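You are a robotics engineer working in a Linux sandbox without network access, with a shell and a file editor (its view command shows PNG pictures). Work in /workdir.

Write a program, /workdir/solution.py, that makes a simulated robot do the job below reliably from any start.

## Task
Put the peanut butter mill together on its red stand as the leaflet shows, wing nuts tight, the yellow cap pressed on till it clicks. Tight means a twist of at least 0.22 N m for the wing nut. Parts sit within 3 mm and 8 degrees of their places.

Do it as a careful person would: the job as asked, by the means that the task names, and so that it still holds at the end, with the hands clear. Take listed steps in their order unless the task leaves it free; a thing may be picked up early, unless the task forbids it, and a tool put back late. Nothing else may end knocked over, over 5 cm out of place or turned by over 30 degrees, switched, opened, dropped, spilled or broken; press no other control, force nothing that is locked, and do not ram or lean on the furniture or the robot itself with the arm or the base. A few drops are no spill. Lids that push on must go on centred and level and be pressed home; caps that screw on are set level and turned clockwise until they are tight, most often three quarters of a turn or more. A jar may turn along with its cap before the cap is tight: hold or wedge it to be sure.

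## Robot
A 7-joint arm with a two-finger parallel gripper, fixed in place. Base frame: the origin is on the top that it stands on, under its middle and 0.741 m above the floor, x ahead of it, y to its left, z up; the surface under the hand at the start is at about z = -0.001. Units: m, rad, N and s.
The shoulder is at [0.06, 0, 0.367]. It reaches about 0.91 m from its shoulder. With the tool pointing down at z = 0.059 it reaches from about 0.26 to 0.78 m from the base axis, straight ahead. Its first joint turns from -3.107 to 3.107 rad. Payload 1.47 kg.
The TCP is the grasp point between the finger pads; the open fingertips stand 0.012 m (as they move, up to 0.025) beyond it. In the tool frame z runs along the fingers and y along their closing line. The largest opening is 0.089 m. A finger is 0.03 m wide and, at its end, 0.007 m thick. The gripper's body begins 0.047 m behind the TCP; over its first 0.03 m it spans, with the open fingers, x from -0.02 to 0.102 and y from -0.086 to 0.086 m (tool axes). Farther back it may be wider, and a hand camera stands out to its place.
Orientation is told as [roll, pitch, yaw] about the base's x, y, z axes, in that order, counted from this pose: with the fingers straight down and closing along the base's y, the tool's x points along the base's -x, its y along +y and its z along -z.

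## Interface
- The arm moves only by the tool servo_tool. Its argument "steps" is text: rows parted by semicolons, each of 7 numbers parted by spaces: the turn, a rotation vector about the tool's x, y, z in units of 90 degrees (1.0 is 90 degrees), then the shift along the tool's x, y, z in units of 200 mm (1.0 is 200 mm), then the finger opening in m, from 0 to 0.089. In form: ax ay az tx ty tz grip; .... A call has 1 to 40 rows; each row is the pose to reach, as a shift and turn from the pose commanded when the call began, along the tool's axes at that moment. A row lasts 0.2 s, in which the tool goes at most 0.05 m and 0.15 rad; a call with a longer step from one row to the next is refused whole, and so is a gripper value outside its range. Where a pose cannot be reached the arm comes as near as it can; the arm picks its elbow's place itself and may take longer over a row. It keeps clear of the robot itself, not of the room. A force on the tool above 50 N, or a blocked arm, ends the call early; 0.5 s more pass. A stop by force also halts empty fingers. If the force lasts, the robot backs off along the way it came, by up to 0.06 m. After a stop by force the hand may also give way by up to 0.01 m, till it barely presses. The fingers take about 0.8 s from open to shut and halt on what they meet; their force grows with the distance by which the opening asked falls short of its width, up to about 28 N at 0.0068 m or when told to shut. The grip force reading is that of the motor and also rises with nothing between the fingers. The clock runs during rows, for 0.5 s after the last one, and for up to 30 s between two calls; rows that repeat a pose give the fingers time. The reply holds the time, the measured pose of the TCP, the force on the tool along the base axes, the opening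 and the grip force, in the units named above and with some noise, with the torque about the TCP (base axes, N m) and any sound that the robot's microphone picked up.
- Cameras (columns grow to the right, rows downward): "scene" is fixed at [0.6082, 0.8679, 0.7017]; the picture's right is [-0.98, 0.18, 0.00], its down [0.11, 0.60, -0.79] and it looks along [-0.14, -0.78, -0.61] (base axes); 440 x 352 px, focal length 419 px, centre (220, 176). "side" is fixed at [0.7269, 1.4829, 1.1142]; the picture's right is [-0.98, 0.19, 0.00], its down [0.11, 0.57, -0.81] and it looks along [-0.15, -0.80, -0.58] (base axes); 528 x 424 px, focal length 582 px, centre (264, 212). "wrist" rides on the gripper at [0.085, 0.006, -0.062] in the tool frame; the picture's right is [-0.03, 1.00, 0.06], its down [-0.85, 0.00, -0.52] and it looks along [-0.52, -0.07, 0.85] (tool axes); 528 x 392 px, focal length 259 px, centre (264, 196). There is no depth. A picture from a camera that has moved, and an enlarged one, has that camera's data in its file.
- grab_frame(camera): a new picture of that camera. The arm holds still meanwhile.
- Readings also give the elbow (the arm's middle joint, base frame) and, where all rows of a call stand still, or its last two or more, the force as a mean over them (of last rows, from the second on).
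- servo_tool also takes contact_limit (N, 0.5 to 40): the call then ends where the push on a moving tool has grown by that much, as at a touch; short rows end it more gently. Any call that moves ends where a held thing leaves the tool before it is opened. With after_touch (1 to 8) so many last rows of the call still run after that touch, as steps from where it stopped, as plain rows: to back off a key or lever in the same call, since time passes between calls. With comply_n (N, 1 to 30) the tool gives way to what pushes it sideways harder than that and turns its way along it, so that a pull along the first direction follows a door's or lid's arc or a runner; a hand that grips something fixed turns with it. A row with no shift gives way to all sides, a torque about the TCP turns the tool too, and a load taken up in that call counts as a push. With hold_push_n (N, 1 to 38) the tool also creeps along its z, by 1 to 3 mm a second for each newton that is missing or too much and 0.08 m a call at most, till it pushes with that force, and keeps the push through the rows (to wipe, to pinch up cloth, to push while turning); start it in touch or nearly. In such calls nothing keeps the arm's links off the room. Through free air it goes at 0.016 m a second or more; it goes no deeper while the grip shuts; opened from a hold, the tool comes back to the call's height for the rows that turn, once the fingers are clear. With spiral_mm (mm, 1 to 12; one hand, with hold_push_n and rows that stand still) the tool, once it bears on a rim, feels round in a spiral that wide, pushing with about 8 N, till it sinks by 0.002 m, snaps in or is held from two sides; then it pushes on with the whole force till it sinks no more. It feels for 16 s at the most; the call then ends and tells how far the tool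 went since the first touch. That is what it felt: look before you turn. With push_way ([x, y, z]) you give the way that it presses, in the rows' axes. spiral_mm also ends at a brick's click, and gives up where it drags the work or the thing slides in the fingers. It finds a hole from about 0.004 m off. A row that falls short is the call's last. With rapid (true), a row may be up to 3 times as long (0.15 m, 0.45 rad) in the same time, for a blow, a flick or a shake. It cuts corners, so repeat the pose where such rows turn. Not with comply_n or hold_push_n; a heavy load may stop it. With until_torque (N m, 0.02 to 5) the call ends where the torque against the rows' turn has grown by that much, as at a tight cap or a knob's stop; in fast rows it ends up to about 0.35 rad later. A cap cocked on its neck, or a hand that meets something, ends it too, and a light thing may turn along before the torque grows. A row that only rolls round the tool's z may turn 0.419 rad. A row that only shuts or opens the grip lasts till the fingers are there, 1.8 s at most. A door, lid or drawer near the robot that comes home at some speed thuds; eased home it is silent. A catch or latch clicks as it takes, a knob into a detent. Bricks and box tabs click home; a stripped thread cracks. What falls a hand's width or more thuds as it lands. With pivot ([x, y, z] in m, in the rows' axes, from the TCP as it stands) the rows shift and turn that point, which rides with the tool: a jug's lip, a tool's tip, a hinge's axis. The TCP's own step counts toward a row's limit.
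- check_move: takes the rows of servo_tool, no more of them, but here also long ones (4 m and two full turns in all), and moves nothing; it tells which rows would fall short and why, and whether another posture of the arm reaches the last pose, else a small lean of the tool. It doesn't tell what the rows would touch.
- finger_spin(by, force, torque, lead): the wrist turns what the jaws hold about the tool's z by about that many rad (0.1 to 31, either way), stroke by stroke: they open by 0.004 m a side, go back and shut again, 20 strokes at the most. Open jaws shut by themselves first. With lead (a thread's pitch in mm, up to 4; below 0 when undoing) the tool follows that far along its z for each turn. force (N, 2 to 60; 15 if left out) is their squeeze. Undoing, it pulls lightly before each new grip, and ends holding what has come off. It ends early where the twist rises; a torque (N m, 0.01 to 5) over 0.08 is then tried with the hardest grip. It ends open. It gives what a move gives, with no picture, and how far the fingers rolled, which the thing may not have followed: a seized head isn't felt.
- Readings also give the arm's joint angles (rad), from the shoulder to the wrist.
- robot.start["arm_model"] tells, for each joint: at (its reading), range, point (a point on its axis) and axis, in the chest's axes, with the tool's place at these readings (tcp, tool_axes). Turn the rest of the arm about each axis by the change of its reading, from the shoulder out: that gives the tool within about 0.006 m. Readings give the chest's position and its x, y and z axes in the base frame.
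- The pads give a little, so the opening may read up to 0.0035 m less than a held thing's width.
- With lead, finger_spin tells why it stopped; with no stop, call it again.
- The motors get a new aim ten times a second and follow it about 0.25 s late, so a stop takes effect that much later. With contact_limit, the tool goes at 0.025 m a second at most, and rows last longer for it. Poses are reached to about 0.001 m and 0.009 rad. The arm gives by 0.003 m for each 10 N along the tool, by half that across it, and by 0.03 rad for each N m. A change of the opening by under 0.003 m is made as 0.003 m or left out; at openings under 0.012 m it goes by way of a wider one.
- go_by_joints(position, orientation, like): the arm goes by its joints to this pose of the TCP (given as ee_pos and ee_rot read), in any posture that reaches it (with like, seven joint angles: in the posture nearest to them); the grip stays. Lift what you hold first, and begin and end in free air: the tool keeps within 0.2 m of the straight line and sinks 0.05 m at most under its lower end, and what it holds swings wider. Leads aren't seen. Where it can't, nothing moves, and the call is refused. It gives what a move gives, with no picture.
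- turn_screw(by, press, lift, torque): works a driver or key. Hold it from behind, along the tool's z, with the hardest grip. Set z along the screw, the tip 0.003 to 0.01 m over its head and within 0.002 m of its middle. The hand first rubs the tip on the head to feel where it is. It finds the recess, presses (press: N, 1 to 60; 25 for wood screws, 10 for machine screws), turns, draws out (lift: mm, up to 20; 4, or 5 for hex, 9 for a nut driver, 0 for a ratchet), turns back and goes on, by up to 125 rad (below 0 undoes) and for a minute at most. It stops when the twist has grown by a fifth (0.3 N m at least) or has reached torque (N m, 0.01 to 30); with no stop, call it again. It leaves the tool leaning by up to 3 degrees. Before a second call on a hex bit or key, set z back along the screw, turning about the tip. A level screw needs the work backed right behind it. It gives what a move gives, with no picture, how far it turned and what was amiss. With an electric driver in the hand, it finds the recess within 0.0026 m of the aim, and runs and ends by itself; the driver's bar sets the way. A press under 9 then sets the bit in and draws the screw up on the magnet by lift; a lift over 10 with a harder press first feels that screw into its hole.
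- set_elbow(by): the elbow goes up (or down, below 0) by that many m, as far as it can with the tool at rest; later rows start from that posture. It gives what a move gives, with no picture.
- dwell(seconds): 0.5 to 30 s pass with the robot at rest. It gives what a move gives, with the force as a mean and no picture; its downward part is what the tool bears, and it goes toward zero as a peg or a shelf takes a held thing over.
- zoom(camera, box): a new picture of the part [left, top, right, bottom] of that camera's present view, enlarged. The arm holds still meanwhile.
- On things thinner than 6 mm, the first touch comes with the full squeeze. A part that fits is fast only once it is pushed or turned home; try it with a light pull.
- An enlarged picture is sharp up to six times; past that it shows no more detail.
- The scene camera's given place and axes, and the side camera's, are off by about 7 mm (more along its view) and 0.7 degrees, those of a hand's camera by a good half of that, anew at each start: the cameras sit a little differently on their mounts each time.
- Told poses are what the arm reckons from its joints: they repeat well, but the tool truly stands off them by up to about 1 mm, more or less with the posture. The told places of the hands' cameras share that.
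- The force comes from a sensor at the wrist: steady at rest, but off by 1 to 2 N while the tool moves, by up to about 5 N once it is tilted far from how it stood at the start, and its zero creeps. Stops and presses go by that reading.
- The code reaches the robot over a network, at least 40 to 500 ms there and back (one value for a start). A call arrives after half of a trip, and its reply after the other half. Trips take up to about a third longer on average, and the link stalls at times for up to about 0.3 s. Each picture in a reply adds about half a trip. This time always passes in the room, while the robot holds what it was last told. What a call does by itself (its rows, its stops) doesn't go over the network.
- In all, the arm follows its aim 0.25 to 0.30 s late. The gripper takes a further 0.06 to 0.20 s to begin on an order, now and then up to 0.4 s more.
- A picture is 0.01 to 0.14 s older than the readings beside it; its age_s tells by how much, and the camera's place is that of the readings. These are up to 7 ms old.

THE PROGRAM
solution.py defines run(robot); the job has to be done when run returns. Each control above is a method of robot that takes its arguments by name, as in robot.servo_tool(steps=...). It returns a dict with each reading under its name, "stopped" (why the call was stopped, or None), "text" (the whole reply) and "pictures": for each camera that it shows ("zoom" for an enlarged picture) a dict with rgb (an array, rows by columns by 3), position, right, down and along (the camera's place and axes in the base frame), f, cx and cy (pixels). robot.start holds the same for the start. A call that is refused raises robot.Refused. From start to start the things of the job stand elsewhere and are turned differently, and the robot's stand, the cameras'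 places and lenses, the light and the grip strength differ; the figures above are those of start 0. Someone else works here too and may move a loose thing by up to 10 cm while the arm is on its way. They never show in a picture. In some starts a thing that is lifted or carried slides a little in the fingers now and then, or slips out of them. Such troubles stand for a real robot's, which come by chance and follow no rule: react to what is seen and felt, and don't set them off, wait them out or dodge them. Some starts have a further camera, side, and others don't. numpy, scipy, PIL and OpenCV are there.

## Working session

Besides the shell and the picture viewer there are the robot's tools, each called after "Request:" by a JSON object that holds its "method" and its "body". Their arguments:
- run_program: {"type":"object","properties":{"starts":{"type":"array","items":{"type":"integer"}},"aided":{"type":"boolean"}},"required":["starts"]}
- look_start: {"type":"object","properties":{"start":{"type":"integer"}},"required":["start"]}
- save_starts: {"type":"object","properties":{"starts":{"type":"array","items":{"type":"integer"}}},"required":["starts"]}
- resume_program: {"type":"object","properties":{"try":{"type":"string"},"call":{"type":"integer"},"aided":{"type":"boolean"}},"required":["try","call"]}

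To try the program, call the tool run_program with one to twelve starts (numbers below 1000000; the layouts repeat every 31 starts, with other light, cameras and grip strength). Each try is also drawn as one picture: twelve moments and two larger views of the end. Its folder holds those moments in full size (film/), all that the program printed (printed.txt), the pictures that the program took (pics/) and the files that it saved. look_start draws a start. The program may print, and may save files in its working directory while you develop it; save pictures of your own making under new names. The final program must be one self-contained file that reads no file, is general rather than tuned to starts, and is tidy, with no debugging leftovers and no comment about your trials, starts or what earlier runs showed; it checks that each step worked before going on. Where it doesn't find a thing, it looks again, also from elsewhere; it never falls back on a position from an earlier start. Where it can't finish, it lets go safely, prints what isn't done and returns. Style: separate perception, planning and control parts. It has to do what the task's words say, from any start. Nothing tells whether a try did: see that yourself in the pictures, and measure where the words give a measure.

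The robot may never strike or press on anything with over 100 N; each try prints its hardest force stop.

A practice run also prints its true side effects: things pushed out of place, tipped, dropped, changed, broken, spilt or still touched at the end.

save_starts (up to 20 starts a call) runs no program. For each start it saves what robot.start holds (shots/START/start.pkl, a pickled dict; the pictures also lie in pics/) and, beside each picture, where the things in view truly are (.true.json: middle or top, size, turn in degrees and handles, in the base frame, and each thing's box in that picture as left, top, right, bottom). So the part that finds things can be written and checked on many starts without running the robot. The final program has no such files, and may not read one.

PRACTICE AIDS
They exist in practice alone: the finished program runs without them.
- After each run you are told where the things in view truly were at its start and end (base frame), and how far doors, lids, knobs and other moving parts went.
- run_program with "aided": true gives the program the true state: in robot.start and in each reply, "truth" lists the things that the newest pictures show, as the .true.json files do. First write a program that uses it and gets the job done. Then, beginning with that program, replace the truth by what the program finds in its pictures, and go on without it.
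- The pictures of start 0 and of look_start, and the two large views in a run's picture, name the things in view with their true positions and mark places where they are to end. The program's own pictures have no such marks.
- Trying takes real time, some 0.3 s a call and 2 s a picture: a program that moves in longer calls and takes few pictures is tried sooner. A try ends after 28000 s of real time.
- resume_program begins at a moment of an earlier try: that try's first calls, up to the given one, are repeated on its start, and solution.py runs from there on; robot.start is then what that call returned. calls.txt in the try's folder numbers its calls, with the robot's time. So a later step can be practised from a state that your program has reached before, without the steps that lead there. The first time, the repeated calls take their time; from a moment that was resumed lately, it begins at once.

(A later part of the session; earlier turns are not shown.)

```bash
cd /workdir && cat src/30_view.py src/50_plan.py src/60_control.py
```

```text
# =============================================================================
# Perception: pictures, and fitting shapes to their edges
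# =============================================================================

class View:
    """A picture with the pose of its camera, and the hand as it stood then."""

    def __init__(self, picture, correction=Pose(), hand=None):
        axes = np.column_stack([picture[k] for k in ("right", "down", "along")])
        self.told = Pose(np.array(picture["position"], float), turn(turn_vector(axes)))
        self.pose = self.told @ correction
        self.rgb = np.ascontiguousarray(picture["rgb"])
        self.f = float(picture["f"])
        self.centre = np.array([picture["cx"], picture["cy"]]) - 0.5
        self.size = np.array(self.rgb.shape[1::-1])
        self.hand = hand
        self._smooth, self._grain = {}, {}

    def project(self, points):
        local = self.pose.local(points)
        return local[..., :2] / np.maximum(local[..., 2:], 1e-4) * self.f + self.centre

    def rays(self, pixels):
        flat = (np.asarray(pixels, float) - self.centre) / self.f
        return np.concatenate([flat, np.ones_like(flat[..., :1])], -1) @ self.pose.R.T

    def on_level(self, pixels, z):
        rays = self.rays(pixels)
        return self.pose.p + rays * (z - self.pose.p[2]) / np.minimum(rays[..., 2:], -1e-3)

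    def shows(self, pixels, margin=2):
        return ((pixels >= margin) & (pixels <= self.size - 1 - margin)).all(-1)

    def pixel_size(self, point):
        return max(self.pose.local(point)[2], 0.02) / self.f

    def smooth(self, sigma):
        """The blurred picture, with its dark tones spread out."""
        if sigma not in self._smooth:
            tones = np.log(self.rgb.astype(np.float32) + 40)
            self._smooth[sigma] = cv2.GaussianBlur(tones, (0, 0), sigma)
        return self._smooth[sigma]

    def grain(self, sigma):
        """Per pixel the doubled angle of its edge, as a vector up to 1 long for a clear edge."""
        if sigma not in self._grain:
            gx, gy = (cv2.Sobel(self.smooth(sigma), cv2.CV_32F, *d, scale=0.125)
                      for d in ((1, 0), (0, 1)))
            xx, yy, xy = (gx * gx).sum(2), (gy * gy).sum(2), (gx * gy).sum(2)
            floor = 5 * float(np.median((xx + yy)[::3, ::3])) + 1e-6
            self._grain[sigma] = np.dstack([xx - yy, 2 * xy]) / (xx + yy + floor)[..., None], floor
        return self._grain[sigma]


def sample(image, pixels):
    """The image's values at these pixels."""
    flat = pixels.reshape(-1, 2).astype(np.float32)
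    grid = np.resize(flat, (len(flat) // 1024 + 1, 1024, 2))
    values = cv2.remap(image, grid, None, cv2.INTER_LINEAR, borderMode=cv2.BORDER_REPLICATE)
    return values.reshape(-1, *image.shape[2:])[:len(flat)].reshape(pixels.shape[:-1] + image.shape[2:])


@dataclass
class Outline:
    """The edge points of a body that a view shows; share is what others leave of them."""
    points: np.ndarray
    pixels: np.ndarray
    normals: np.ndarray
    weights: np.ndarray
    share: float

    def doubled(self):
        nx, ny = self.normals.T
        return np.c_[nx * nx - ny * ny, 2 * nx * ny]


def outline(body, view, others=()):
    eye = view.pose.p
    points, tangents = body.edges(eye)
    weights = norm(np.cross(tangents, unit(points - eye)))
    own = ~body.hides(points, eye) & (weights > 0.15)
    points, tangents, weights = points[own], tangents[own], weights[own]
    pixels = view.project(points)
    seen = view.shows(pixels)
    for other in (*others, view.hand):
        if other is not None and seen.any():
            seen[seen] = ~other.hides(points[seen], eye)
    along = unit(view.project(points + tangents * 0.1 * MM) - pixels)[seen]
    return Outline(points[seen], pixels[seen], along[:, ::-1] * [1, -1], weights[seen],
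                   weights[seen].sum() / max(weights.sum(), 1e-9))


def support(body, views, others=(), sigma=1.0):
    """How well the pictures' edges bear out the body (up to 1), and how much of it is in view."""
    total = weight = share = 0.0
    for view in views:
        line = outline(body, view, others)
        share += line.share / len(views)
        if len(line.points):
            steps = np.array([-1.0, 0.0, 1.0])[:, None, None] * line.normals
            agreement = (sample(view.grain(sigma)[0], line.pixels + steps) * line.doubled()).sum(-1)
            total += agreement.max(0) @ line.weights
            weight += line.weights.sum()
    return total / (weight + 3), share


def edge_offsets(view, line, reach):
    """For each outline point: how far off (pixels) the nearest clear edge is, and how clear."""
    sigma = 0.8 if reach < 5 else 1.5
    steps = np.arange(-np.ceil(reach) - 1.5, np.ceil(reach) + 1.75, 0.5)
    across = line.pixels[:, None] + steps[None, :, None] * line.normals[:, None]
    along = (line.normals[:, ::-1] * [1, -1])[:, None]
    tones = sum(sample(view.smooth(sigma), across + k * along) for k in (-1.5, 0, 1.5)) / 3
    slope = norm(tones[:, 2:] - tones[:, :-2])
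    before, here, after = slope[:, :-2], slope[:, 1:-1], slope[:, 2:]
    clear = here ** 2 / (here ** 2 + view.grain(sigma)[1])
    merit = np.where((here >= before) & (here >= after),
                     clear * here ** 0.3 * np.exp(-(steps[2:-2] / reach) ** 2), 0)
    pick = np.arange(len(merit)), merit.argmax(1)
    bend = np.maximum(2 * here[pick] - before[pick] - after[pick], 1e-9)
    offsets = steps[2:-2][pick[1]] + np.clip(0.25 * (after[pick] - before[pick]) / bend, -0.5, 0.5)
    return offsets, np.where(merit[pick] > 0, clear[pick], 0)


FREEDOMS = ("x", "y", "z", "roll", "pitch", "yaw", "scale")


def refine(body, views, others=(), reach=2 * MM, axes=np.eye(3), **spreads):
    """Fits a body to the edges near its outline.

    The keywords name what may change (FREEDOMS, along and about the given axes) and
    by how much it is expected to.
    """
    free = [FREEDOMS.index(name) for name in spreads]
    prior = 1 / np.array(list(spreads.values())) ** 2
    moved = np.zeros(len(free))
    for narrowing in (1, 1, 0.6, 0.4, 0.2, 0, 0):
        matrix, vector, middle = np.diag(prior), -prior * moved, body.middle
        for view in views:
            line = outline(body, view, others)
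            if len(line.points) < 5:
                continue
            pixels = np.clip(narrowing * reach / view.pixel_size(middle), 1.5, 25)
            offsets, clear = edge_offsets(view, line, pixels)
            local = view.pose.local(line.points)
            inward = -(line.normals * local[:, :2]).sum(1) / local[:, 2]
            pull = np.c_[line.normals, inward] @ view.pose.R.T * (view.f / local[:, 2:])
            lever = line.points - middle
            rates = np.c_[pull @ axes, np.cross(lever, pull) @ axes, (lever * pull).sum(1)][:, free]
            weights = 0.3 * line.weights * clear / (1 + (offsets / (0.4 * pixels)) ** 2)
            matrix = matrix + rates.T @ (weights[:, None] * rates)
            vector = vector + rates.T @ (weights * offsets)
        step = np.zeros(7)
        step[free] = np.linalg.solve(matrix, vector)
        moved += step[free]
        pose = body.pose.turned(axes @ step[3:6], middle)
        pose = pose.shifted(axes @ step[:3] + step[6] * (pose.p - middle))
        body = Body(body.shape, pose, body.scale * (1 + step[6]))
    return body


def scan(bodies, views, reach, grain, others=(), plane=(X, Y), keep=1):
    """Slides each body over a plane and gives the best-fitting (score, body) pairs.

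    The grain is the coarseness of the search, as a length.
    """
    steps = np.arange(-reach, reach + grain / 4, grain / 2)
    shifts = (steps[:, None, None] * plane[0] + steps[None, :, None] * plane[1]).reshape(-1, 3)
    shifts = shifts[norm(shifts) <= reach]
    middle, layers = bodies[0].middle, []
    for view in views:
        wanted = 0.6 * grain / view.pixel_size(middle)
        sigma = min((1.0, 1.5, 2.2, 3.3, 5.0), key=lambda s: abs(np.log(s / wanted)))
        stride = max(1, int(sigma))
        half = int(1.3 * reach / view.pixel_size(middle) / stride) + 2
        padded = np.pad(view.grain(sigma)[0][::stride, ::stride], ((half,) * 2, (half,) * 2, (0, 0)))
        layers.append((view, stride, half, padded))
    found = []
    for body in bodies:
        total, weight = np.zeros(len(shifts)), 3.0
        for view, stride, half, padded in layers:
            line = outline(body, view, others)
            if len(line.points) < 5:
                continue
            cells = np.round(line.pixels / stride).astype(int)
            cells = np.minimum(cells, (view.size - 1) // stride)
            (u0, v0), (u1, v1) = cells.min(0), cells.max(0) + 1
            pattern = np.zeros((v1 - v0, u1 - u0, 2), np.float32)
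            np.add.at(pattern, (cells[:, 1] - v0, cells[:, 0] - u0),
                      line.doubled() * line.weights[:, None])
            scores = cv2.matchTemplate(padded[v0:v1 + 2 * half, u0:u1 + 2 * half], pattern,
                                       cv2.TM_CCORR)
            anchor = line.points.mean(0)
            total += sample(scores, (view.project(anchor + shifts) - view.project(anchor)) / stride + half)
            weight += line.weights.sum()
        best = total.argmax()
        found.append((total[best] / weight, body.at(body.pose.shifted(shifts[best]))))
    return sorted(found, key=lambda pair: -pair[0])[:keep]


# =============================================================================
# Planning: the arm's reach, the hand's room, routes and grasps
# =============================================================================

class ArmModel:
    """Forward and inverse kinematics from the model that the robot tells."""

    def __init__(self, start):
        model = start["arm_model"]
        chest = Pose(np.array(start["chest position"]),
                     turn(turn_vector(np.array(start["chest axes"]).T)))
        self.home = np.array(model["at"])
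        self.low, self.high = np.array(model["range"]).T + [[0.06], [-0.06]]
        self.low[3] = 0.52
        self.low[6] += 0.12
        self.high[6] -= 0.12
        self.points = chest.apply(np.array(model["point"]))
        self.axes = unit(np.array(model["axis"]) @ chest.R.T)
        self.tool = chest @ Pose(np.array(model["tcp"]),
                                 turn(turn_vector(np.array(model["tool_axes"]).T)))
        self.shoulder = self.points[0]

    def forward(self, joints):
        """The tool's pose, and a point on each joint's axis and that axis."""
        link, points, axes = Pose(), [], []
        for point, axis, angle in zip(self.points, self.axes, joints - self.home):
            points.append(link.apply(point))
            axes.append(link.R @ axis)
            rotation = turn(axis * angle)
            link = link @ Pose(point - rotation @ point, rotation)
        return link @ self.tool, np.array(points), np.array(axes)

    def bearing(self, point):
        return heading(point - self.shoulder)

    def span(self, point):
        return norm((point - self.shoulder)[..., :2])

    def solve(self, pose, seed=None):
        """Joint angles for the pose, with the elbow up and little twist in the arm, or None."""
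        wrist = pose.p - 0.25 * pose.R[:, 2]
        if norm(wrist - self.shoulder) > 0.725:
            return None
        bearing = self.bearing(wrist)
        joints = np.array([bearing, 0.2, 0, 1.8, 0, 0.9, wrap(bearing - heading(pose.R[:, 1]) - np.pi / 2)]
                          if seed is None else seed, float)
        twist = np.array([0, 0, 1.0, 0, 0.6, 0, 0])
        for round_ in range(40):
            tool, points, axes = self.forward(joints)
            error = np.r_[pose.p - tool.p, 0.3 * cv2.Rodrigues(pose.R @ tool.R.T)[0].ravel()]
            if round_ > 8 * (seed is None) and np.abs(error).max() < 1e-4:
                break
            rates = np.vstack([np.cross(axes, tool.p - points).T, 0.3 * axes.T])
            ease = -0.7 * twist * joints * (round_ < 8)
            step = ease + rates.T @ np.linalg.solve(rates @ rates.T + 1e-5 * np.eye(6), error - rates @ ease)
            joints += step / max(1.0, np.abs(step).max() / 0.4)
        else:
            return None
        if seed is None:
            joints[6] = wrap(joints[6])
        return joints if ((joints > self.low) & (joints < self.high)).all() else None


PAD_HALF = 16 * MM
FULL_OPENING = 89 * MM


def fingertip(opening):
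    """How far the fingertips stand beyond the TCP."""
    return np.interp(opening / MM, (0, 10, 20, 30, 40, 55, 70, 89),
                     (24.4, 25.2, 25.4, 25.1, 24.2, 22.1, 18.7, 12.1)) * MM


@lru_cache(maxsize=None)
def finger_boxes(opening_mm):
    """The fingers and their links as boxes in the tool frame (mm)."""
    y, tip = opening_mm / 2, fingertip(opening_mm * MM) / MM
    one = [(-16, 16, y, y + 7.5, tip - 41, tip), (-9, 9, y + 7, y + 15, tip - 45, tip - 8),
           (-14.5, 14.5, min(y + 4, 22), y + 19, -50, tip - 40), (-7, 7, y + 17, y + 35, -70, tip - 46),
           (-7, 7, y + 30, min(y + 52, 87), -95, tip - 58)]
    return np.array(one + [(x0, x1, -y1, -y0, z0, z1) for x0, x1, y0, y1, z0, z1 in one])


@lru_cache(maxsize=None)
def finger_shape(opening_mm):
    return Shape(*(box(*b, step=20) for b in finger_boxes(opening_mm)), box(-26, 26, -53, 53, -90, -47, step=20))


class Room:
    """Tells how much room the hand, the arm and a held thing have among some bodies."""

    def __init__(self, bodies, table_z, camera):
        self.points = np.vstack([b.skin for b in bodies])
        self.tree = cKDTree(self.points)
        self.table_z = table_z
        x, y, z = camera.apply(-16 * MM * Z) / MM
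        self.bulk = np.array([(-26, 26, -53, 53, -85, -47), (-37, 37, -53, 53, -150, -85),
                              (-58, -33, -18, 18, -121, -82), (30, x, y - 12, y + 12, -130, z - 5),
                              (x - 19, x + 19, y - 17, y + 17, z - 19, z + 19), (-44, 44, -58, 58, -300, -150)])

    def for_hand(self, tool, opening, sweep=0.0, enough=0.03):
        """The least gap round the hand, if it also backs off by sweep; the bulk counts as bigger."""
        fingers = finger_boxes(round(opening / MM))
        boxes = np.vstack([fingers, self.bulk]) * MM
        boxes[:, 4] -= sweep
        spare = np.r_[np.zeros(len(fingers)), np.full(len(self.bulk), 3 * MM)]
        middles, halves = (boxes[:, ::2] + boxes[:, 1::2]) / 2, (boxes[:, 1::2] - boxes[:, ::2]) / 2
        centres = tool.apply(middles)
        over_table = centres[:, 2] - halves @ np.abs(tool.R[2]) - self.table_z
        if over_table.min() < 0:
            return over_table.min()
        gap = min(enough, (over_table - spare)[len(fingers):].min())
        nearest = self.tree.query(centres, distance_upper_bound=0.25)[0] - norm(halves) - spare
        for k in np.argsort(nearest):
            if nearest[k] > gap or gap < 0:
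                break
            near = self.tree.query_ball_point(centres[k], norm(halves[k]) + gap + spare[k] + 1e-6)
            out = np.abs(tool.local(self.points[near]) - middles[k]) - halves[k]
            gap = min(gap, (norm(np.maximum(out, 0)) + np.minimum(out.max(1), 0)).min() - spare[k])
        return gap

    def for_points(self, points, enough=0.03):
        return min(enough, self.tree.query(points, distance_upper_bound=enough)[0].min())

    def for_arm(self, joint_points, enough=0.03):
        thickness = 0.075
        return self.for_points(np.linspace(joint_points[3], joint_points[5], 8), enough + thickness) - thickness


def plan_route(model, room, start, goal, opening, load=None):
    """Postures that lead from start to goal in straight joint moves through free air, or None.

    The load is a held body, placed in the tool frame.
    """
    def gap(joints):
        tool, points, _ = model.forward(joints)
        gaps = [room.for_hand(tool, opening), room.for_arm(points),
                tool.apply(fingertip(opening) * Z)[2] - room.table_z]
        if load is not None:
            skin = tool.apply(load.skin[::5])
            gaps += [room.for_points(skin), skin[:, 2].min() - room.table_z]
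        return min(gaps)

    def detours(joints):
        tool = model.forward(joints)[0]
        inner = model.shoulder + 0.42 * towards(model.bearing(tool.p))
        places = (tool.p + 0.1 * Z, np.r_[(tool.p + inner)[:2] / 2, 0.3], np.r_[inner[:2], 0.47])
        options = (model.solve(Pose(place, tool.R), joints) for place in places)
        return [option for option in options if option is not None]

    @lru_cache(maxsize=None)
    def is_free(a, b):
        count = int(np.abs(nodes[b] - nodes[a]) @ [0.6, 0.6, 0.4, 0.5, 0.25, 0.3, 0.15] / 0.035) + 2
        for share in spaced(count, 1):
            need = min(0.025, 0.7 * gaps[a] + 0.004 * share * count, 0.7 * gaps[b] + 0.004 * (1 - share) * count)
            if gap(nodes[a] + share * (nodes[b] - nodes[a])) < need:
                return False
        return True

    nodes = [start, goal]
    gaps = [gap(node) for node in nodes]
    if is_free(0, 1):
        return [goal]
    nodes += [node for node in detours(start) + detours(goal) if gap(node) > 0.025]
    gaps += [0.03] * len(nodes)
    ways = [(0, *via, 1) for n in (1, 2, 3, 4) for via in itertools.permutations(range(2, len(nodes)), n)]
    ways.sort(key=lambda way: sum(0.3 + norm(nodes[a] - nodes[b]) for a, b in zip(way, way[1:])))
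    for way in ways:
        if all(is_free(*sorted(leg)) for leg in zip(way, way[1:])):
            return [nodes[k] for k in way[1:]]
    return None


# =============================================================================
# Control
# =============================================================================

class Setback(Exception):
    """A step did not work out; it may be tried again."""


class Arm:
    """Moves the arm and keeps track of its readings and of the pose last commanded."""

    def __init__(self, robot):
        self.robot = robot
        self.model = ArmModel(robot.start)
        self.opening = min(robot.start["grip_width"], FULL_OPENING)
        self.read(robot.start)
        self.aim = self.tool

    def read(self, reply):
        self.tool = Pose(np.array(reply["ee_pos"]),
                         Rotation.from_euler("xyz", reply["ee_rot"]).as_matrix() @ TOOL_DOWN)
        self.joints = np.array(reply["joint angles"])
        self.force = np.array(reply.get("mean force", reply["ft_force"]))
        self.torque = np.array(reply["moment"])
        self.width = reply["grip_width"]
        self.told = reply["text"]
        self.stopped = reply["stopped"] or ("out of reach" if "out of reach" in self.told else None)

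    def rows(self, poses, openings=None):
        rows = []
        for pose, opening in zip(poses, openings or itertools.repeat(self.opening)):
            step = self.aim.inverse() @ pose
            numbers = (*turn_vector(step.R) / (np.pi / 2), *step.p / 0.2, min(opening, 0.0888))
            rows.append(" ".join(f"{n:.6f}" for n in numbers))
        return "; ".join(rows)

    def follow(self, poses, openings=None, **options):
        """One servo call through these poses; tells whether it ran to its end."""
        begin, end = self.aim, poses[-1]
        self.read(self.robot.servo_tool(steps=self.rows(poses, openings), **options))
        way = end.p - begin.p
        if "hold_push_n" in options or "comply_n" in options:
            self.aim = self.tool
        elif not self.stopped:
            self.aim = end
        elif "on the row's line" in self.stopped and begin.apart(end)[1] < 0.02:
            self.aim = begin.blend(end, (self.tool.p - begin.p) @ way / max(way @ way, 1e-12))
        else:
            self.aim = self.tool
        return not self.stopped

    def line(self, pose, step=0.03, swing=0.12):
        distance, angle = self.aim.apart(pose)
        count = int(np.clip(np.ceil(max(distance / step, angle / swing)), 1, 38))
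        return [self.aim.blend(pose, (k + 1) / count) for k in range(count)]

    def move(self, pose, step=0.03, rest=0, **options):
        return self.follow(self.line(pose, step) + [pose] * rest, **options)

    def feel(self, pose, limit):
        """Moves slowly towards the pose; tells whether it got there without a touch."""
        return self.move(pose, 4 * MM, contact_limit=limit)

    def can_move(self, *poses):
        return "would fall short" not in self.robot.check_move(steps=self.rows(poses))["text"]

    def grip(self, opening):
        self.opening = float(np.clip(opening, 0, FULL_OPENING))
        self.follow([self.aim] * 2)

    def swing_to(self, pose, joints):
        """Goes to a pose by the joints, in the given posture."""
        angles = Rotation.from_matrix(pose.R @ TOOL_DOWN).as_euler("xyz")
        try:
            self.read(self.robot.go_by_joints(position=pose.p.tolist(), orientation=angles.tolist(),
                                              like=joints.tolist()))
        except self.robot.Refused:
            return False
        arrived = not self.stopped and self.tool.apart(pose)[0] < 5 * MM
        self.aim = pose if arrived else self.tool
        return arrived

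    def travel(self, pose, room, load=None):
        """Goes to a pose through free air; tells whether it got there."""
        goal = self.model.solve(pose)
        route = goal is not None and plan_route(self.model, room, self.joints, goal, self.width, load)
        if not route:
            return False
        poses = [self.model.forward(joints)[0] for joints in route[:-1]] + [pose]
        return all(self.swing_to(*leg) for leg in zip(poses, route))
```

```bash
cd /workdir && cat dev/lib0.py dev/cal.py dev/meas.py dev/mont.py
```

```text
import numpy as np, cv2, pickle, time
from scipy.spatial.transform import Rotation as Rot
R0=np.diag([-1.,1.,-1.])
def rz(a): return Rot.from_rotvec([0,0,a]).as_matrix()
def ry(a): return Rot.from_rotvec([0,a,0]).as_matrix()
def rx(a): return Rot.from_rotvec([a,0,0]).as_matrix()
class Arm:
    def __init__(s,robot):
        s.robot=robot; s.grip=robot.start.get('grip_width',0.089); s.grip=min(s.grip,0.089); s.take(robot.start); s.log=[]
    def take(s,r):
        if 'ee_pos' in r:
            s.r=r; s.p=np.array(r['ee_pos']); s.R=Rot.from_euler('xyz',r['ee_rot']).as_matrix()@R0; s.q=np.array(r['joint angles'])
        if 'truth' in r: s.truth=r['truth']
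        return r
    def rows(s,p,R,grip,step=0.045,ang=0.13,hold=0):
        d=s.R.T@(np.array(p)-s.p); w=Rot.from_matrix(s.R.T@R).as_rotvec()
        n=int(max(1,np.ceil(np.linalg.norm(d)/step),np.ceil(np.linalg.norm(w)/ang)))
        out=[np.r_[w*k/n/(np.pi/2),d*k/n/.2,grip] for k in range(1,n+1)]
        out+=[out[-1]]*hold
        return out
    def txt(s,rows): return '; '.join(' '.join(f'{v:.6f}' for v in r) for r in rows)
    def move(s,p=None,R=None,grip=None,step=0.045,ang=0.13,hold=0,**kw):
        p=s.p if p is None else p; R=s.R if R is None else R
        if grip is not None: s.grip=grip
        while True:
            rows=s.rows(p,R,s.grip,step,ang,hold)
            r=s.take(s.robot.servo_tool(steps=s.txt(rows[:40]),**kw))
            if len(rows)<=40 or r['stopped']: return r
    def still(s,n=1,grip=None,**kw):
        if grip is not None: s.grip=grip
        return s.take(s.robot.servo_tool(steps=s.txt([[0]*6+[s.grip]]*n),**kw))
    def joints(s,p,R,like=None):
        kw={} if like is None else {'like':[float(x) for x in like]}
        return s.take(s.robot.go_by_joints(position=[float(x) for x in p],orientation=[float(x) for x in Rot.from_matrix(R@R0).as_euler('xyz')],**kw))
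    def check(s,p,R):
        d=s.R.T@(np.array(p)-s.p); w=Rot.from_matrix(s.R.T@R).as_rotvec()
        return s.robot.check_move(steps=s.txt([np.r_[w/(np.pi/2),d/.2,s.grip]]))
    def cam(s,name):
        c=dict(s.robot.start['pictures'][name]) if not hasattr(s,'cams') else dict(s.cams[name])
        if name=='wrist':
            st=s.robot.start; p0=np.array(st['ee_pos']); Rs=Rot.from_euler('xyz',st['ee_rot']).as_matrix()@R0
            M=s.R@Rs.T
            c['position']=s.p+M@(c['position']-p0)
            for k in ('right','down','along'): c[k]=M@c[k]
        return c
    def zoom(s,name,pt,size,tag=''):
        c=s.cam(name); d=np.array(pt)-c['position']; z=d@c['along']
        u=c['cx']+c['f']*(d@c['right'])/z; v=c['cy']+c['f']*(d@c['down'])/z
        H,W=c['rgb'].shape[:2]
        h=min(max(size*c['f']/z,H/6),H); w=h*W/H
        l=np.clip(u-w/2,0,W-w); t=np.clip(v-h/2,0,H-h)
        r=s.take(s.robot.zoom(camera=name,box=[int(l),int(t),int(l+w),int(t+h)]))
        s.log.append(dict(tag=tag,cam=name,pic=r['pictures']['zoom'],p=s.p,R=s.R,q=s.q,truth=r.get('truth')))
        return r['pictures']['zoom']
    def grab(s,name='wrist',tag=''):
        r=s.take(s.robot.grab_frame(camera=name))
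        s.log.append(dict(tag=tag,cam=name,pic=r['pictures'][name],p=s.p,R=s.R,q=s.q,truth=r.get('truth')))
        return r['pictures'][name]
    def thing(s,name,k=0): return [t for t in s.truth if t['name']==name][k]
    def save(s): pickle.dump(s.log,open('log.pkl','wb'))
def rodr(a,t):
    K=np.array([[0,-a[2],a[1]],[a[2],0,-a[0]],[-a[1],a[0],0]]); return np.eye(3)+np.sin(t)*K+(1-np.cos(t))*K@K
def wrap(a): return (a+np.pi)%(2*np.pi)-np.pi
class Kin:
    def __init__(s,st):
        m=st['arm_model']; s.at=np.array(m['at']); s.lim=np.array(m['range']); o=np.array(st['chest position'])
        s.pt=np.array(m['point'])+o; s.ax=np.array(m['axis']); s.ax/=np.linalg.norm(s.ax,axis=1)[:,None]; s.tcp=np.array(m['tcp'])+o; s.Rt=np.array(m['tool_axes']).T
    def fk(s,q):
        R=np.eye(3); t=np.zeros(3); P=[];A=[]
        for i in range(7):
            P.append(R@s.pt[i]+t); A.append(R@s.ax[i])
            Q=rodr(s.ax[i],q[i]-s.at[i]); t=t+R@(s.pt[i]-Q@s.pt[i]); R=R@Q
        p=R@s.tcp+t; A=np.array(A); P=np.array(P)
        return p,R@s.Rt,np.r_[np.cross(A,p-P).T,A.T],P
    def ik(s,p,R):
        w=p-0.25*R[:,2]; az=np.arctan2(w[1],w[0]-.06)
        q=np.array([az,0.1,0,1.6,0,1.0,wrap(az-np.arctan2(R[1,0],R[0,0]))])
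        free=[0,1,3,4,5,6]
        for it in range(80):
            pp,RR,J,_=s.fk(q); e=np.r_[p-pp,Rot.from_matrix(R@RR.T).as_rotvec()]
            if np.abs(e).max()<1e-4: break
            J=J[:,free]; d=J.T@np.linalg.solve(J@J.T+1e-4*np.eye(6),e); q[free]+=d/max(1,np.abs(d).max()/.3)
        q[6]=wrap(q[6])
        return q,np.abs(e).max()
def handeye(st):
    c=st['pictures']['wrist']; p=np.array(st['ee_pos']); R=Rot.from_euler('xyz',st['ee_rot']).as_matrix()@R0
    return R.T@(c['position']-p), R.T@np.c_[c['right'],c['down'],c['along']]
def view_pose(he,pt,yaw,tilt,d):
    R=rz(yaw)@ry(tilt)@R0
    return np.array(pt)-d*(R@he[1][:,2])-R@he[0],R
def go(a,k,p,R):
    q,e=k.ik(np.array(p),R)
    if e>1e-3 or np.any(q<k.lim[:,0]) or np.any(q>k.lim[:,1]): print('unreach',np.round(p,3),np.round(q,2),e); return False
    try: r=a.joints(p,R,q)
    except a.robot.Refused as ex: print('refused',ex); return False
    if np.abs(a.q-q).max()>0.1 or np.linalg.norm(a.p-p)>0.002: print('diff',np.round(a.q-q,2),np.round(a.p-p,4),r['stopped'])
    return True
exec(open('dev/lib0.py').read())
import sys
from scipy.optimize import least_squares
np.set_printoptions(precision=4,suppress=True,linewidth=200)
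L=[l for l in pickle.load(open(sys.argv[1]+'/log.pkl','rb')) if l['tag']=='cal']
for l in L:
    c=l['pic']; print(l['R'].T@(c['position']-l['p']), Rot.from_matrix(l['R'].T@np.c_[c['right'],c['down'],c['along']]).as_rotvec(),c['f'])
def cam(l,x):
    c=l['pic']; A=np.c_[c['right'],c['down'],c['along']]
    return c['position']+A@x[:3], A@Rot.from_rotvec(x[3:6]).as_matrix(), c['f']*(1+x[7]), np.array([c['cx'],c['cy']])-0.5
def proj(l,x,P):
    o,A,f,cc=cam(l,x); d=(P-o)@A; return d[...,:2]/d[...,2:]*f+cc
def back(l,x,uv):
    o,A,f,cc=cam(l,x); n=(uv-cc)/f; n=n*(1+x[8]*(n**2).sum(1))[:,None]; d=np.c_[n,np.ones(len(n))]@A.T
    N=np.array([x[9],x[10],1]); t=((np.array([.45,.1,x[6]])-o)@N)/(d@N); return o+t[:,None]*d
x=np.zeros(11)
res=0.0015
gx,gy=np.meshgrid(np.arange(0.15,0.85,res),np.arange(-0.25,0.5,res))
for it in range(3):
    G=np.dstack([gx,gy,gx*0+x[6]]); O=[]
    for l in L:
        uv=proj(l,x,G).astype(np.float32); g=cv2.cvtColor(l['pic']['rgb'],cv2.COLOR_RGB2GRAY).astype(np.float32)
        o=cv2.remap(g,uv[...,0],uv[...,1],cv2.INTER_CUBIC,borderValue=0); o=np.log(np.maximum(o,1)+10); O.append((cv2.GaussianBlur(o,(0,0),0.8)-cv2.GaussianBlur(o,(0,0),4),o>4))
    M=[]; h=20; S=12 if it==0 else 3
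    for i in range(len(L)):
        for j in range(i):
            A=[];B=[]
            for v in range(40,gx.shape[0]-40,25):
                for u in range(40,gx.shape[1]-40,25):
                    if not(O[i][1][v-h:v+h+1,u-h:u+h+1].all() and O[j][1][v-h:v+h+1,u-h:u+h+1].all()): continue
                    r=cv2.matchTemplate(O[j][0][v-h-S:v+h+S+1,u-h-S:u+h+S+1],O[i][0][v-h:v+h+1,u-h:u+h+1],cv2.TM_CCOEFF_NORMED)
                    _,m,_,(a,b)=cv2.minMaxLoc(r)
                    if m<0.8 or min(a,b)<1 or max(a,b)>2*S-1: continue
                    w=r[b-1:b+2,a-1:a+2]; g=np.array([w[1,2]-w[1,0],w[2,1]-w[0,1]])/2
                    H=np.array([[w[1,2]+w[1,0]-2*m,(w[2,2]+w[0,0]-w[0,2]-w[2,0])/4],[0,w[2,1]+w[0,1]-2*m]]);H[1,0]=H[0,1]
                    e,V=np.linalg.eigh(-H)
                    if e[0]<0.01: continue
                    d=np.array([a-S,b-S])-np.linalg.solve(H,g)
                    A.append(np.r_[G[v,u],(V*np.sqrt(e/0.25)).T.ravel()]);B.append(G[v,u]+np.r_[d*res,0])
            if A: A=np.array(A); M.append((i,j,proj(L[i],x,A[:,:3]),proj(L[j],x,np.array(B)),A[:,3:].reshape(-1,2,2)))
    def f(y,idx):
        z=np.zeros(11); z[idx]=y
        return np.concatenate([np.einsum('nij,nj->ni',W,(back(L[i],z,a)-back(L[j],z,b))[:,:2]).ravel() for i,j,a,b,W in M])*1000
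    for idx in ([0,1,2,3,4,5,6,7,8,9,10],[0,1,2,3,4,5,6,7],[0,1,2,3,4,5,6]):
        s=least_squares(f,x[idx],args=(idx,),loss='cauchy',f_scale=0.3,x_scale=1e-3)
        print(len(s.fun),np.median(np.abs(s.fun)).round(3),s.x)
        if len(idx)==11: best=s.x
    x=best
    if it==2:
        for i,j,a,b,W in M: print(i,j,len(a),np.median(back(L[i],x,a)-back(L[j],x,b),axis=0)[:2]*1000,end=' | ')
import pickle,sys
exec(open('src/10_base.py').read()); exec(open('src/30_view.py').read())
sys.path.insert(0,'dev'); from mont import mont
np.set_printoptions(precision=2,suppress=True,linewidth=200)
C=Pose(np.array([-0.0031,-0.0019,-0.0014]),turn([0.0081,-0.0035,-0.0028])); TZ=-0.0084
L5=pickle.load(open('runs/005_start9/log.pkl','rb')); L6=pickle.load(open('runs/006_start9/log.pkl','rb'))
V5=[View(l['pic'],C) for l in L5]; V6=[View(l['pic'],C) for l in L6]
S=0.997
def px(k,x,y): return np.array([527-x%528,391-y%392],float)
def tri(*obs):
    A=np.zeros((3,3));b=np.zeros(3)
    for v,x,y in obs:
        d=unit(v.rays(px(0,x,y))); M=np.eye(3)-np.outer(d,d); A+=M; b+=M@v.pose.p
    return np.linalg.solve(A,b)
def draw(bodies,v,zoom=2,crop=True):
    im=cv2.resize(v.rgb[...,::-1],None,fx=zoom,fy=zoom,interpolation=cv2.INTER_CUBIC); allp=[]
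    for b in bodies:
        l=outline(b,v,[o for o in bodies if o is not b]); P=(l.pixels+.5)*zoom-.5; allp.append(P)
        for p in P: cv2.circle(im,tuple(np.round(p*16).astype(int)),14,(0,255,0),-1,cv2.LINE_AA,4)
    if crop:
        P=np.vstack(allp); c=(P.min(0)+P.max(0))/2; h=(P.max(0)-P.min(0)).max()/2+10
        im=cv2.resize(cv2.getRectSubPix(im,(int(2*h),int(2*h)),tuple(map(float,c))),(500,500))
    return im[::-1,::-1].copy()
if __name__=='__main__':
    h=tri((V6[9],772,566),(V6[10],1294,587),(V6[11],1832,602),(V6[12],265,992),(V6[13],784,971))
    s1=tri((V6[9],656,440),(V6[10],1133,494),(V6[11],1821,678),(V6[12],428,885))
    s2=tri((V6[9],890,679),(V6[10],1459,519),(V6[11],1849,404),(V6[12],116,867))
    yaw=heading(s1-s2); F=Pose(np.r_[h[:2],TZ],turn(Z*yaw)); print(F.p*1000,yaw)
    lo=lambda p:F.local(p)*1000/S
    print('hole',lo(h),'studs',lo(s1),lo(s2))
    print('base corner',lo(tri((V6[9],604,541),(V6[10],1136,714),(V6[11],1704,780))), lo(V6[9].on_level(px(0,748,402),TZ+.007)),lo(V6[9].on_level(px(0,937,598),TZ+.007)),lo(V6[9].on_level(px(0,795,738),TZ+.007)))
    print('bolt',lo(tri((V6[9],637,541),(V6[10],1166,692),(V6[11],1905,766))),lo(tri((V6[9],904,596),(V6[12],127,1113),(V6[13],854,1131))))
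    print('spout top end',lo(tri((V6[9],868,423),(V6[11],1655,619),(V6[12],297,1121),(V6[13],951,957))),lo(tri((V6[9],916,470),(V6[11],1670,561),(V6[12],214,1116),(V6[13],956,1018))))
    print('spout top root',lo(tri((V6[12],296,1056),(V6[13],896,940))),'spout low end',lo(tri((V6[12],294,1143),(V6[13],937,975))))
    print('rim gap',lo(tri((V6[9],822,478),(V6[12],297,1011),(V6[13],882,923))),lo(tri((V6[9],832,468),(V6[12],304,1020),(V6[13],894,920))))
    print('lug',lo(tri((V6[10],1130,578),(V6[12],434,966))),lo(tri((V6[10],1456,600),(V6[12],108,950))),'stud foot',lo(tri((V6[10],1152,560),(V6[12],412,977))),lo(tri((V6[12],430,1011),(V6[11],1795,758))))
    for k,n in ((8,'bush'),(10,'ring'),(13,'spindle'),(18,'plate'),(20,'worm'),(22,'upper'),(24,'spacer'),(30,'spring'),(32,'hopper'),(34,'crank'),(36,'nut'),(40,'cap')):
        t=[t for t in L5[k]['truth'] if t['name']==L5[k]['tag']]; t=min(t,key=lambda t:norm(V5[k].project(np.array(t['centre']))-[264,196]))
        print(n,'mm/px nominal at top',(V5[k].pixel_size(np.r_[t['centre'][:2],t['foot_top_z'][1]])*1000/S).round(4),'at foot',(V5[k].pixel_size(np.r_[t['centre'][:2],TZ])*1000/S).round(4),np.array(t['size'])*1000/S, 'obl',(V5[k+1+2*(k==13)].pixel_size(np.array(t['centre']))*1000/S).round(4),np.degrees(np.arcsin(-V5[k+1+2*(k==13)].pose.R[2,2])).round(1))
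import sys,cv2,numpy as np
def mont(files,out,cols=3,w=None,labels=None):
    ims=[cv2.imread(f) if isinstance(f,str) else f for f in files]
    if w: ims=[cv2.resize(i,(w,int(i.shape[0]*w/i.shape[1])),interpolation=cv2.INTER_AREA if w<i.shape[1] else cv2.INTER_CUBIC) for i in ims]
    H=max(i.shape[0] for i in ims);W=max(i.shape[1] for i in ims)
    rows=(len(ims)+cols-1)//cols
    M=np.zeros((rows*H,cols*W,3),np.uint8)
    for k,i in enumerate(ims):
        M[k//cols*H:k//cols*H+i.shape[0],k%cols*W:k%cols*W+i.shape[1]]=i
        lab=labels[k] if labels else (files[k].split('/')[-1] if isinstance(files[k],str) else str(k))
        cv2.putText(M,str(lab),(k%cols*W+3,k//cols*H+14),0,.5,(0,0,0),3);cv2.putText(M,str(lab),(k%cols*W+3,k//cols*H+14),0,.5,(0,255,255),1)
    cv2.imwrite(out,M)
if __name__=='__main__':
    mont(sys.argv[4:],sys.argv[1],int(sys.argv[2]),int(sys.argv[3]) or None)
```

View /workdir/start0/pics/000_side.png

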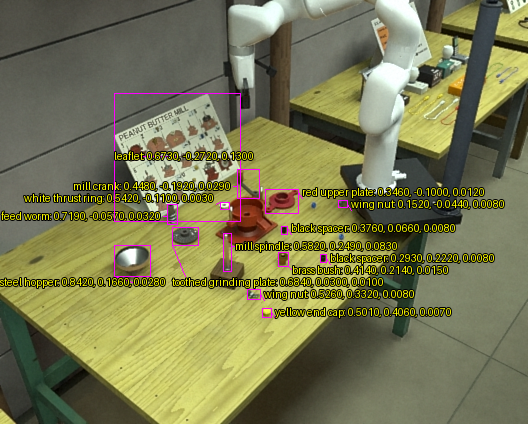

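```bash
cd /workdir && cat dev/meas2.py; cat dev/e5.py; cat dev/e4.py; ls v; ls runs/006_start9 runs/007_start9; python3 -c "
import json
t=json.load(open('shots/13/pics/000_side.true.json')) if __import__('os').path.exists('shots/13/pics/000_side.true.json') else json.load(open('shots/13/pics/000_scene.true.json'))
for x in t['things']: print(x)
"
```

```text
import time
__name__='x'; exec(open('dev/meas.py').read()); t=time.time(); exec(open('src/20_shapes.py').read()); print('shapes',time.time()-t)
G={'stand':V6[9:14],'bush':V5[8:10],'ring':V5[10:12]+V5[26:28],'spindle':[V5[13]]+V5[15:18],'block':[V5[13],V5[17]],'plate':V5[18:20],'worm':V5[20:22],'upper':V5[22:24]+V5[30:32]+[V5[41]],'spacer':V5[24:26],'spring':V5[30:32],'hopper':V5[32:34],'crank':V5[34:36],'nut':V5[36:38],'cap':V5[40:42]}
T={'stand':(.4215,.0154,-134.3),'bush':(.785,.225,0),'ring':(.38,.114,0),'spindle':(.532,.109,-65),'block':(.532,.109,178),'plate':(.581,-.05,41),'worm':(.528,.324,76),'upper':(.267,-.154,-130),'spacer':(.426,.236,0),'spring':(.188,-.191,0),'hopper':(.751,.076,0),'crank':(.469,-.213,-124),'nut':(.681,.273,-142),'cap':(.341,-.198,0)}
ims=[]
for n in sys.argv[1:] or G:
    t0=time.time(); vs=G[n]; x,y,a=T[n]; sh=SHAPES[n]
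    cands=[]
    for yaw in ([np.radians(a)] if n in('bush','ring','spacer','spring','hopper','cap','stand') else np.radians(np.arange(0,360,4) if n in('nut','crank','upper','block') else np.arange(0,60,4))):
        R=turn(Z*yaw)@(ON_EDGE.R if n=='nut' else np.eye(3)); m=R@sh.middle*S*(n!='stand')
        cands.append(Body(sh,Pose(np.array([x-m[0],y-m[1],TZ+{'nut':.0082*S,'spindle':.0045}.get(n,0)]),R),S))
    sc,b=scan(cands,vs,0.004,0.0008)[0]
    b=refine(b,vs,x=.01,y=.01,yaw=.1,**(dict(z=.01,roll=.1,pitch=.1) if n=='nut' else {}))
    print(n,round(sc,2),np.round(support(b,vs),2),b.pose.p*1000,np.degrees(b.pose.yaw).round(1),a,round(time.time()-t0,2))
    grp={}
    for v in vs:
        l=outline(b,v); off,cl=edge_offsets(v,l,min(5,.0015/v.pixel_size(b.middle))); loc=b.pose.local(l.points)/S*1000
        for c in ([(0,0)]+[(STUD_X,0),(-STUD_X,0)]*(n in('stand','upper'))):
            d=loc[:,:2]-c; r=norm(d); out=np.c_[unit(d),r*0]@b.pose.R.T
            jr=((v.project(l.points+out*MM*S)-l.pixels)*l.normals).sum(1); jz=((v.project(l.points+Z*MM*S)-l.pixels)*l.normals).sum(1)
            for i in range(len(r)): grp.setdefault((round(r[i],2),round(loc[i,2],2)),[]).append((jr[i],jz[i],off[i],cl[i]))
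    o=[]
    for k,g in sorted(grp.items()):
        g=np.array(g)
        if len(g)<(40 if n in('stand','upper') else 22) or k[0]>56 or n in('nut','block'): continue
        w=g[:,3]
        for it in range(8):
            s=np.linalg.solve(g[:,:2].T@(g[:,:2]*w[:,None])+np.eye(2)*1,g[:,:2].T@(w*g[:,2])); w=g[:,3]/(1+((g[:,2]-g[:,:2]@s)/.5)**2)
        if w.mean()>.3: o.append(f'({k[0]},{k[1]})>({k[0]+s[0]:.2f},{k[1]+s[1]:.2f})')
    print('    ',' '.join(o))
    ims+=[draw([b],v) for v in (vs[:2] if n!='stand' else vs[:4])]
mont(ims[:12],'v/a.png',4)
if len(ims)>12: mont(ims[12:],'v/b.png',4)
def run(robot):
    np.set_printoptions(precision=2,suppress=True,linewidth=200)
    a=Arm(robot); k=Kin(robot.start); he=handeye(robot.start)
    out=open('out.txt','w')
    def P(*x): print(*x,file=out,flush=True)
    c=a.cam('scene'); Q=np.array([0.45,0.25,0.3]); d=Q-c['position']; d/=np.linalg.norm(d)
    z=np.array([0,0,-1.]); z-=d*(z@d); z/=np.linalg.norm(z)
    for x in (-d,np.cross(d,z),-np.cross(d,z)):
        if go(a,k,Q+0.06*z,np.c_[x,np.cross(z,x),z]):
            a.still(1,0.03); a.zoom('scene',Q,0.22)
    p0=np.array([0.4003,0.3607,0.2504]); Rr=rz(np.pi+0.8)@R0
    go(a,k,p0,Rr); c=np.zeros(3); Rc=Rr.copy()
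    def rel(d,w=[0,0,0]):
        nonlocal c,Rc
        d=np.array(d)/1000; c=c+d; t=Rc.T@d; w=np.array(w)/1000
        a.take(robot.servo_tool(steps=a.txt([np.r_[Rc.T@w/(np.pi/2),t/.2,a.grip]]*2))); Rc=Rot.from_rotvec(w).as_matrix()@Rc
        P(c*1000,(a.p-p0)*1000,(Rot.from_matrix(Rc@Rr.T).as_rotvec()*1000).round(0),(Rot.from_matrix(a.R@Rr.T).as_rotvec()*1000).round(0))
    rel([0,0,0])
    for i in range(8): rel([0.2,0.1,0])
    for i in range(6): rel([0.2,0,3*(-1)**i])
    for i in range(8): rel([0,0,0],[2,1,0])
    for i in range(6): rel([0,0,0],[-3,-1.5,20*(-1)**i])
    for i in range(4): rel([0,0,3*(-1)**i],[0,2,0])
    a.save()
def run(robot):
    np.set_printoptions(precision=2,suppress=True,linewidth=200)
    a=Arm(robot); k=Kin(robot.start); he=handeye(robot.start)
    out=open('out.txt','w')
    def P(*x): print(*x,file=out,flush=True)
    p0=np.array([0.4,0.36,0.25]); Rr=rz(np.pi+0.8)@R0
    go(a,k,p0,Rr); c=np.zeros(3)
    def show(tag): P(tag,'cmd',c*1000,'err',(a.p-p0-c)*1000,Rot.from_matrix(a.R@Rr.T).as_rotvec()*1000,a.r['time_s'],a.r['ft_force'],a.q[[0,2,4,6]],a.r['stopped'])
    def rel(d,n=1,hold=0,**kw):
        nonlocal c
        d=np.array(d)/1000; c=c+d; t=Rr.T@d
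        rows=[np.r_[0,0,0,t*i/n/.2,a.grip] for i in range(1,n+1)]; rows+=[rows[-1]]*hold
        a.take(robot.servo_tool(steps=a.txt(rows),**kw)); show(f'n{n}h{hold}{kw}')
    show('go'); a.take(robot.dwell(seconds=1)); show('dwell')
    for i in range(4): rel([0,0,0])
    rel([0,0,0],hold=10)
    for i in range(5): rel([0.2,0,0])
    for i in range(5): rel([-0.2,0,0])
    for i in range(3): rel([0,1,0])
    for i in range(3): rel([0,-1,0],hold=3)
    for i in range(3): rel([0,0,-5])
    for i in range(3): rel([0,0,-10],n=5)
    for i in range(3): rel([0,0,-10],n=5,contact_limit=3)
    for i in range(2): rel([0,0,-40],n=1)
    for i in range(2): rel([0,0,40],n=1,hold=3)
    for i in range(2): rel([0,0,-40],n=4,hold=3)
    a.still(1,0.0); show('close'); P(a.r['text'])
    rel([0,0,-100],n=10,contact_limit=3); P(a.r['text'])
    rel([0,0,0],hold=2); P(a.r['text'])
    rel([0,0,5],hold=2)
    rel([0,0,-10],n=10,contact_limit=3); P(a.r['text'])
    rel([0,0,5],hold=2)
    rel([0,0,0],hold=10,hold_push_n=5); P(a.r['text'])
    rel([0,0,0],hold=2); P(a.r['text'])
    for g in (0.01,0.02,0.03,0.04,0.055,0.07,0.089):
        rel([0,0,8]); a.still(1,g); rel([0,0,-20],n=15,contact_limit=3); P('G',g,a.r['grip_width'],a.p,a.r['ft_force'])
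    rel([0,0,40])
    P(a.r['text'])
a.png
b.png
c.png
runs/006_start9:
calls.txt
film
film.png
log.pkl
pics
printed.txt
solution.py

runs/007_start9:
calls.txt
film
film.png
out.txt
pics
printed.txt
solution.py
{'name': 'brass bush', 'centre': [0.44, 0.456, 0.014], 'size': [0.029, 0.031, 0.03], 'yaw': 126.0, 'tilt': 0, 'foot_top_z': [-0.001, 0.029], 'box': [123, 212, 140, 231]}
{'name': 'white thrust ring', 'centre': [0.504, 0.39, 0.003], 'size': [0.029, 0.031, 0.008], 'yaw': -4.0, 'tilt': 0, 'foot_top_z': [-0.001, 0.007], 'box': [170, 209, 186, 223]}
{'name': 'mill spindle', 'centre': [0.313, 0.255, 0.08], 'size': [0.023, 0.023, 0.153], 'yaw': 118.0, 'tilt': 0, 'foot_top_z': [0.004, 0.157], 'box': [176, 254, 193, 305]}
{'name': 'toothed grinding plate', 'centre': [0.429, 0.146, 0.009], 'size': [0.08, 0.08, 0.02], 'yaw': -142.0, 'tilt': 0, 'foot_top_z': [-0.001, 0.019], 'box': [250, 265, 294, 303]}
{'name': 'feed worm', 'centre': [0.412, 0.253, 0.03], 'size': [0.034, 0.034, 0.063], 'yaw': 18.0, 'tilt': 0, 'foot_top_z': [-0.001, 0.062], 'box': [207, 246, 224, 276]}
{'name': 'red upper plate', 'centre': [0.74, 0.311, 0.011], 'size': [0.161, 0.088, 0.024], 'yaw': 2.0, 'tilt': 0, 'foot_top_z': [-0.001, 0.023], 'box': [243, 136, 282, 175]}
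{'name': 'black spacer', 'centre': [0.679, 0.051, 0.008], 'size': [0.017, 0.017, 0.017], 'yaw': 90.0, 'tilt': 0, 'foot_top_z': [-0.001, 0.016], 'box': [359, 203, 369, 215]}
{'name': 'blue spring', 'centre': [0.699, 0.168, 0.007], 'size': [0.016, 0.016, 0.015], 'yaw': -81.0, 'tilt': 0, 'foot_top_z': [-0.001, 0.014], 'box': [311, 182, 318, 191]}
{'name': 'black spacer', 'centre': [0.569, 0.19, 0.008], 'size': [0.017, 0.017, 0.017], 'yaw': 59.0, 'tilt': 0, 'foot_top_z': [-0.001, 0.016], 'box': [276, 218, 285, 230]}
{'name': 'blue spring', 'centre': [0.495, 0.14, 0.007], 'size': [0.016, 0.016, 0.015], 'yaw': 149.0, 'tilt': 0, 'foot_top_z': [-0.001, 0.014], 'box': [285, 253, 294, 264]}
{'name': 'steel hopper', 'centre': [0.295, 0.384, 0.027], 'size': [0.096, 0.096, 0.056], 'yaw': -172.0, 'tilt': 0, 'foot_top_z': [-0.001, 0.055], 'box': [87, 254, 144, 303]}
{'name': 'mill crank', 'centre': [0.615, 0.382, 0.028], 'size': [0.123, 0.024, 0.057], 'yaw': -70.0, 'tilt': 0, 'foot_top_z': [-0.001, 0.056], 'box': [179, 164, 235, 187]}
{'name': 'wing nut', 'centre': [0.413, 0.024, 0.007], 'size': [0.036, 0.016, 0.021], 'yaw': -157.0, 'tilt': 90, 'foot_top_z': [-0.001, 0.015], 'box': [326, 304, 339, 323]}
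{'name': 'wing nut', 'centre': [0.494, 0.451, 0.007], 'size': [0.036, 0.016, 0.021], 'yaw': 178.0, 'tilt': 90, 'foot_top_z': [-0.001, 0.015], 'box': [141, 201, 157, 214]}
{'name': 'yellow end cap', 'centre': [0.185, 0.196, 0.007], 'size': [0.022, 0.022, 0.015], 'yaw': -134.0, 'tilt': 0, 'foot_top_z': [-0.001, 0.014], 'box': [172, 378, 187, 394]}
{'name': 'spindle block', 'centre': [0.313, 0.255, 0.019], 'size': [0.072, 0.072, 0.039], 'yaw': -22.0, 'tilt': 0, 'foot_top_z': [-0.001, 0.038], 'box': [157, 276, 217, 337]}
```

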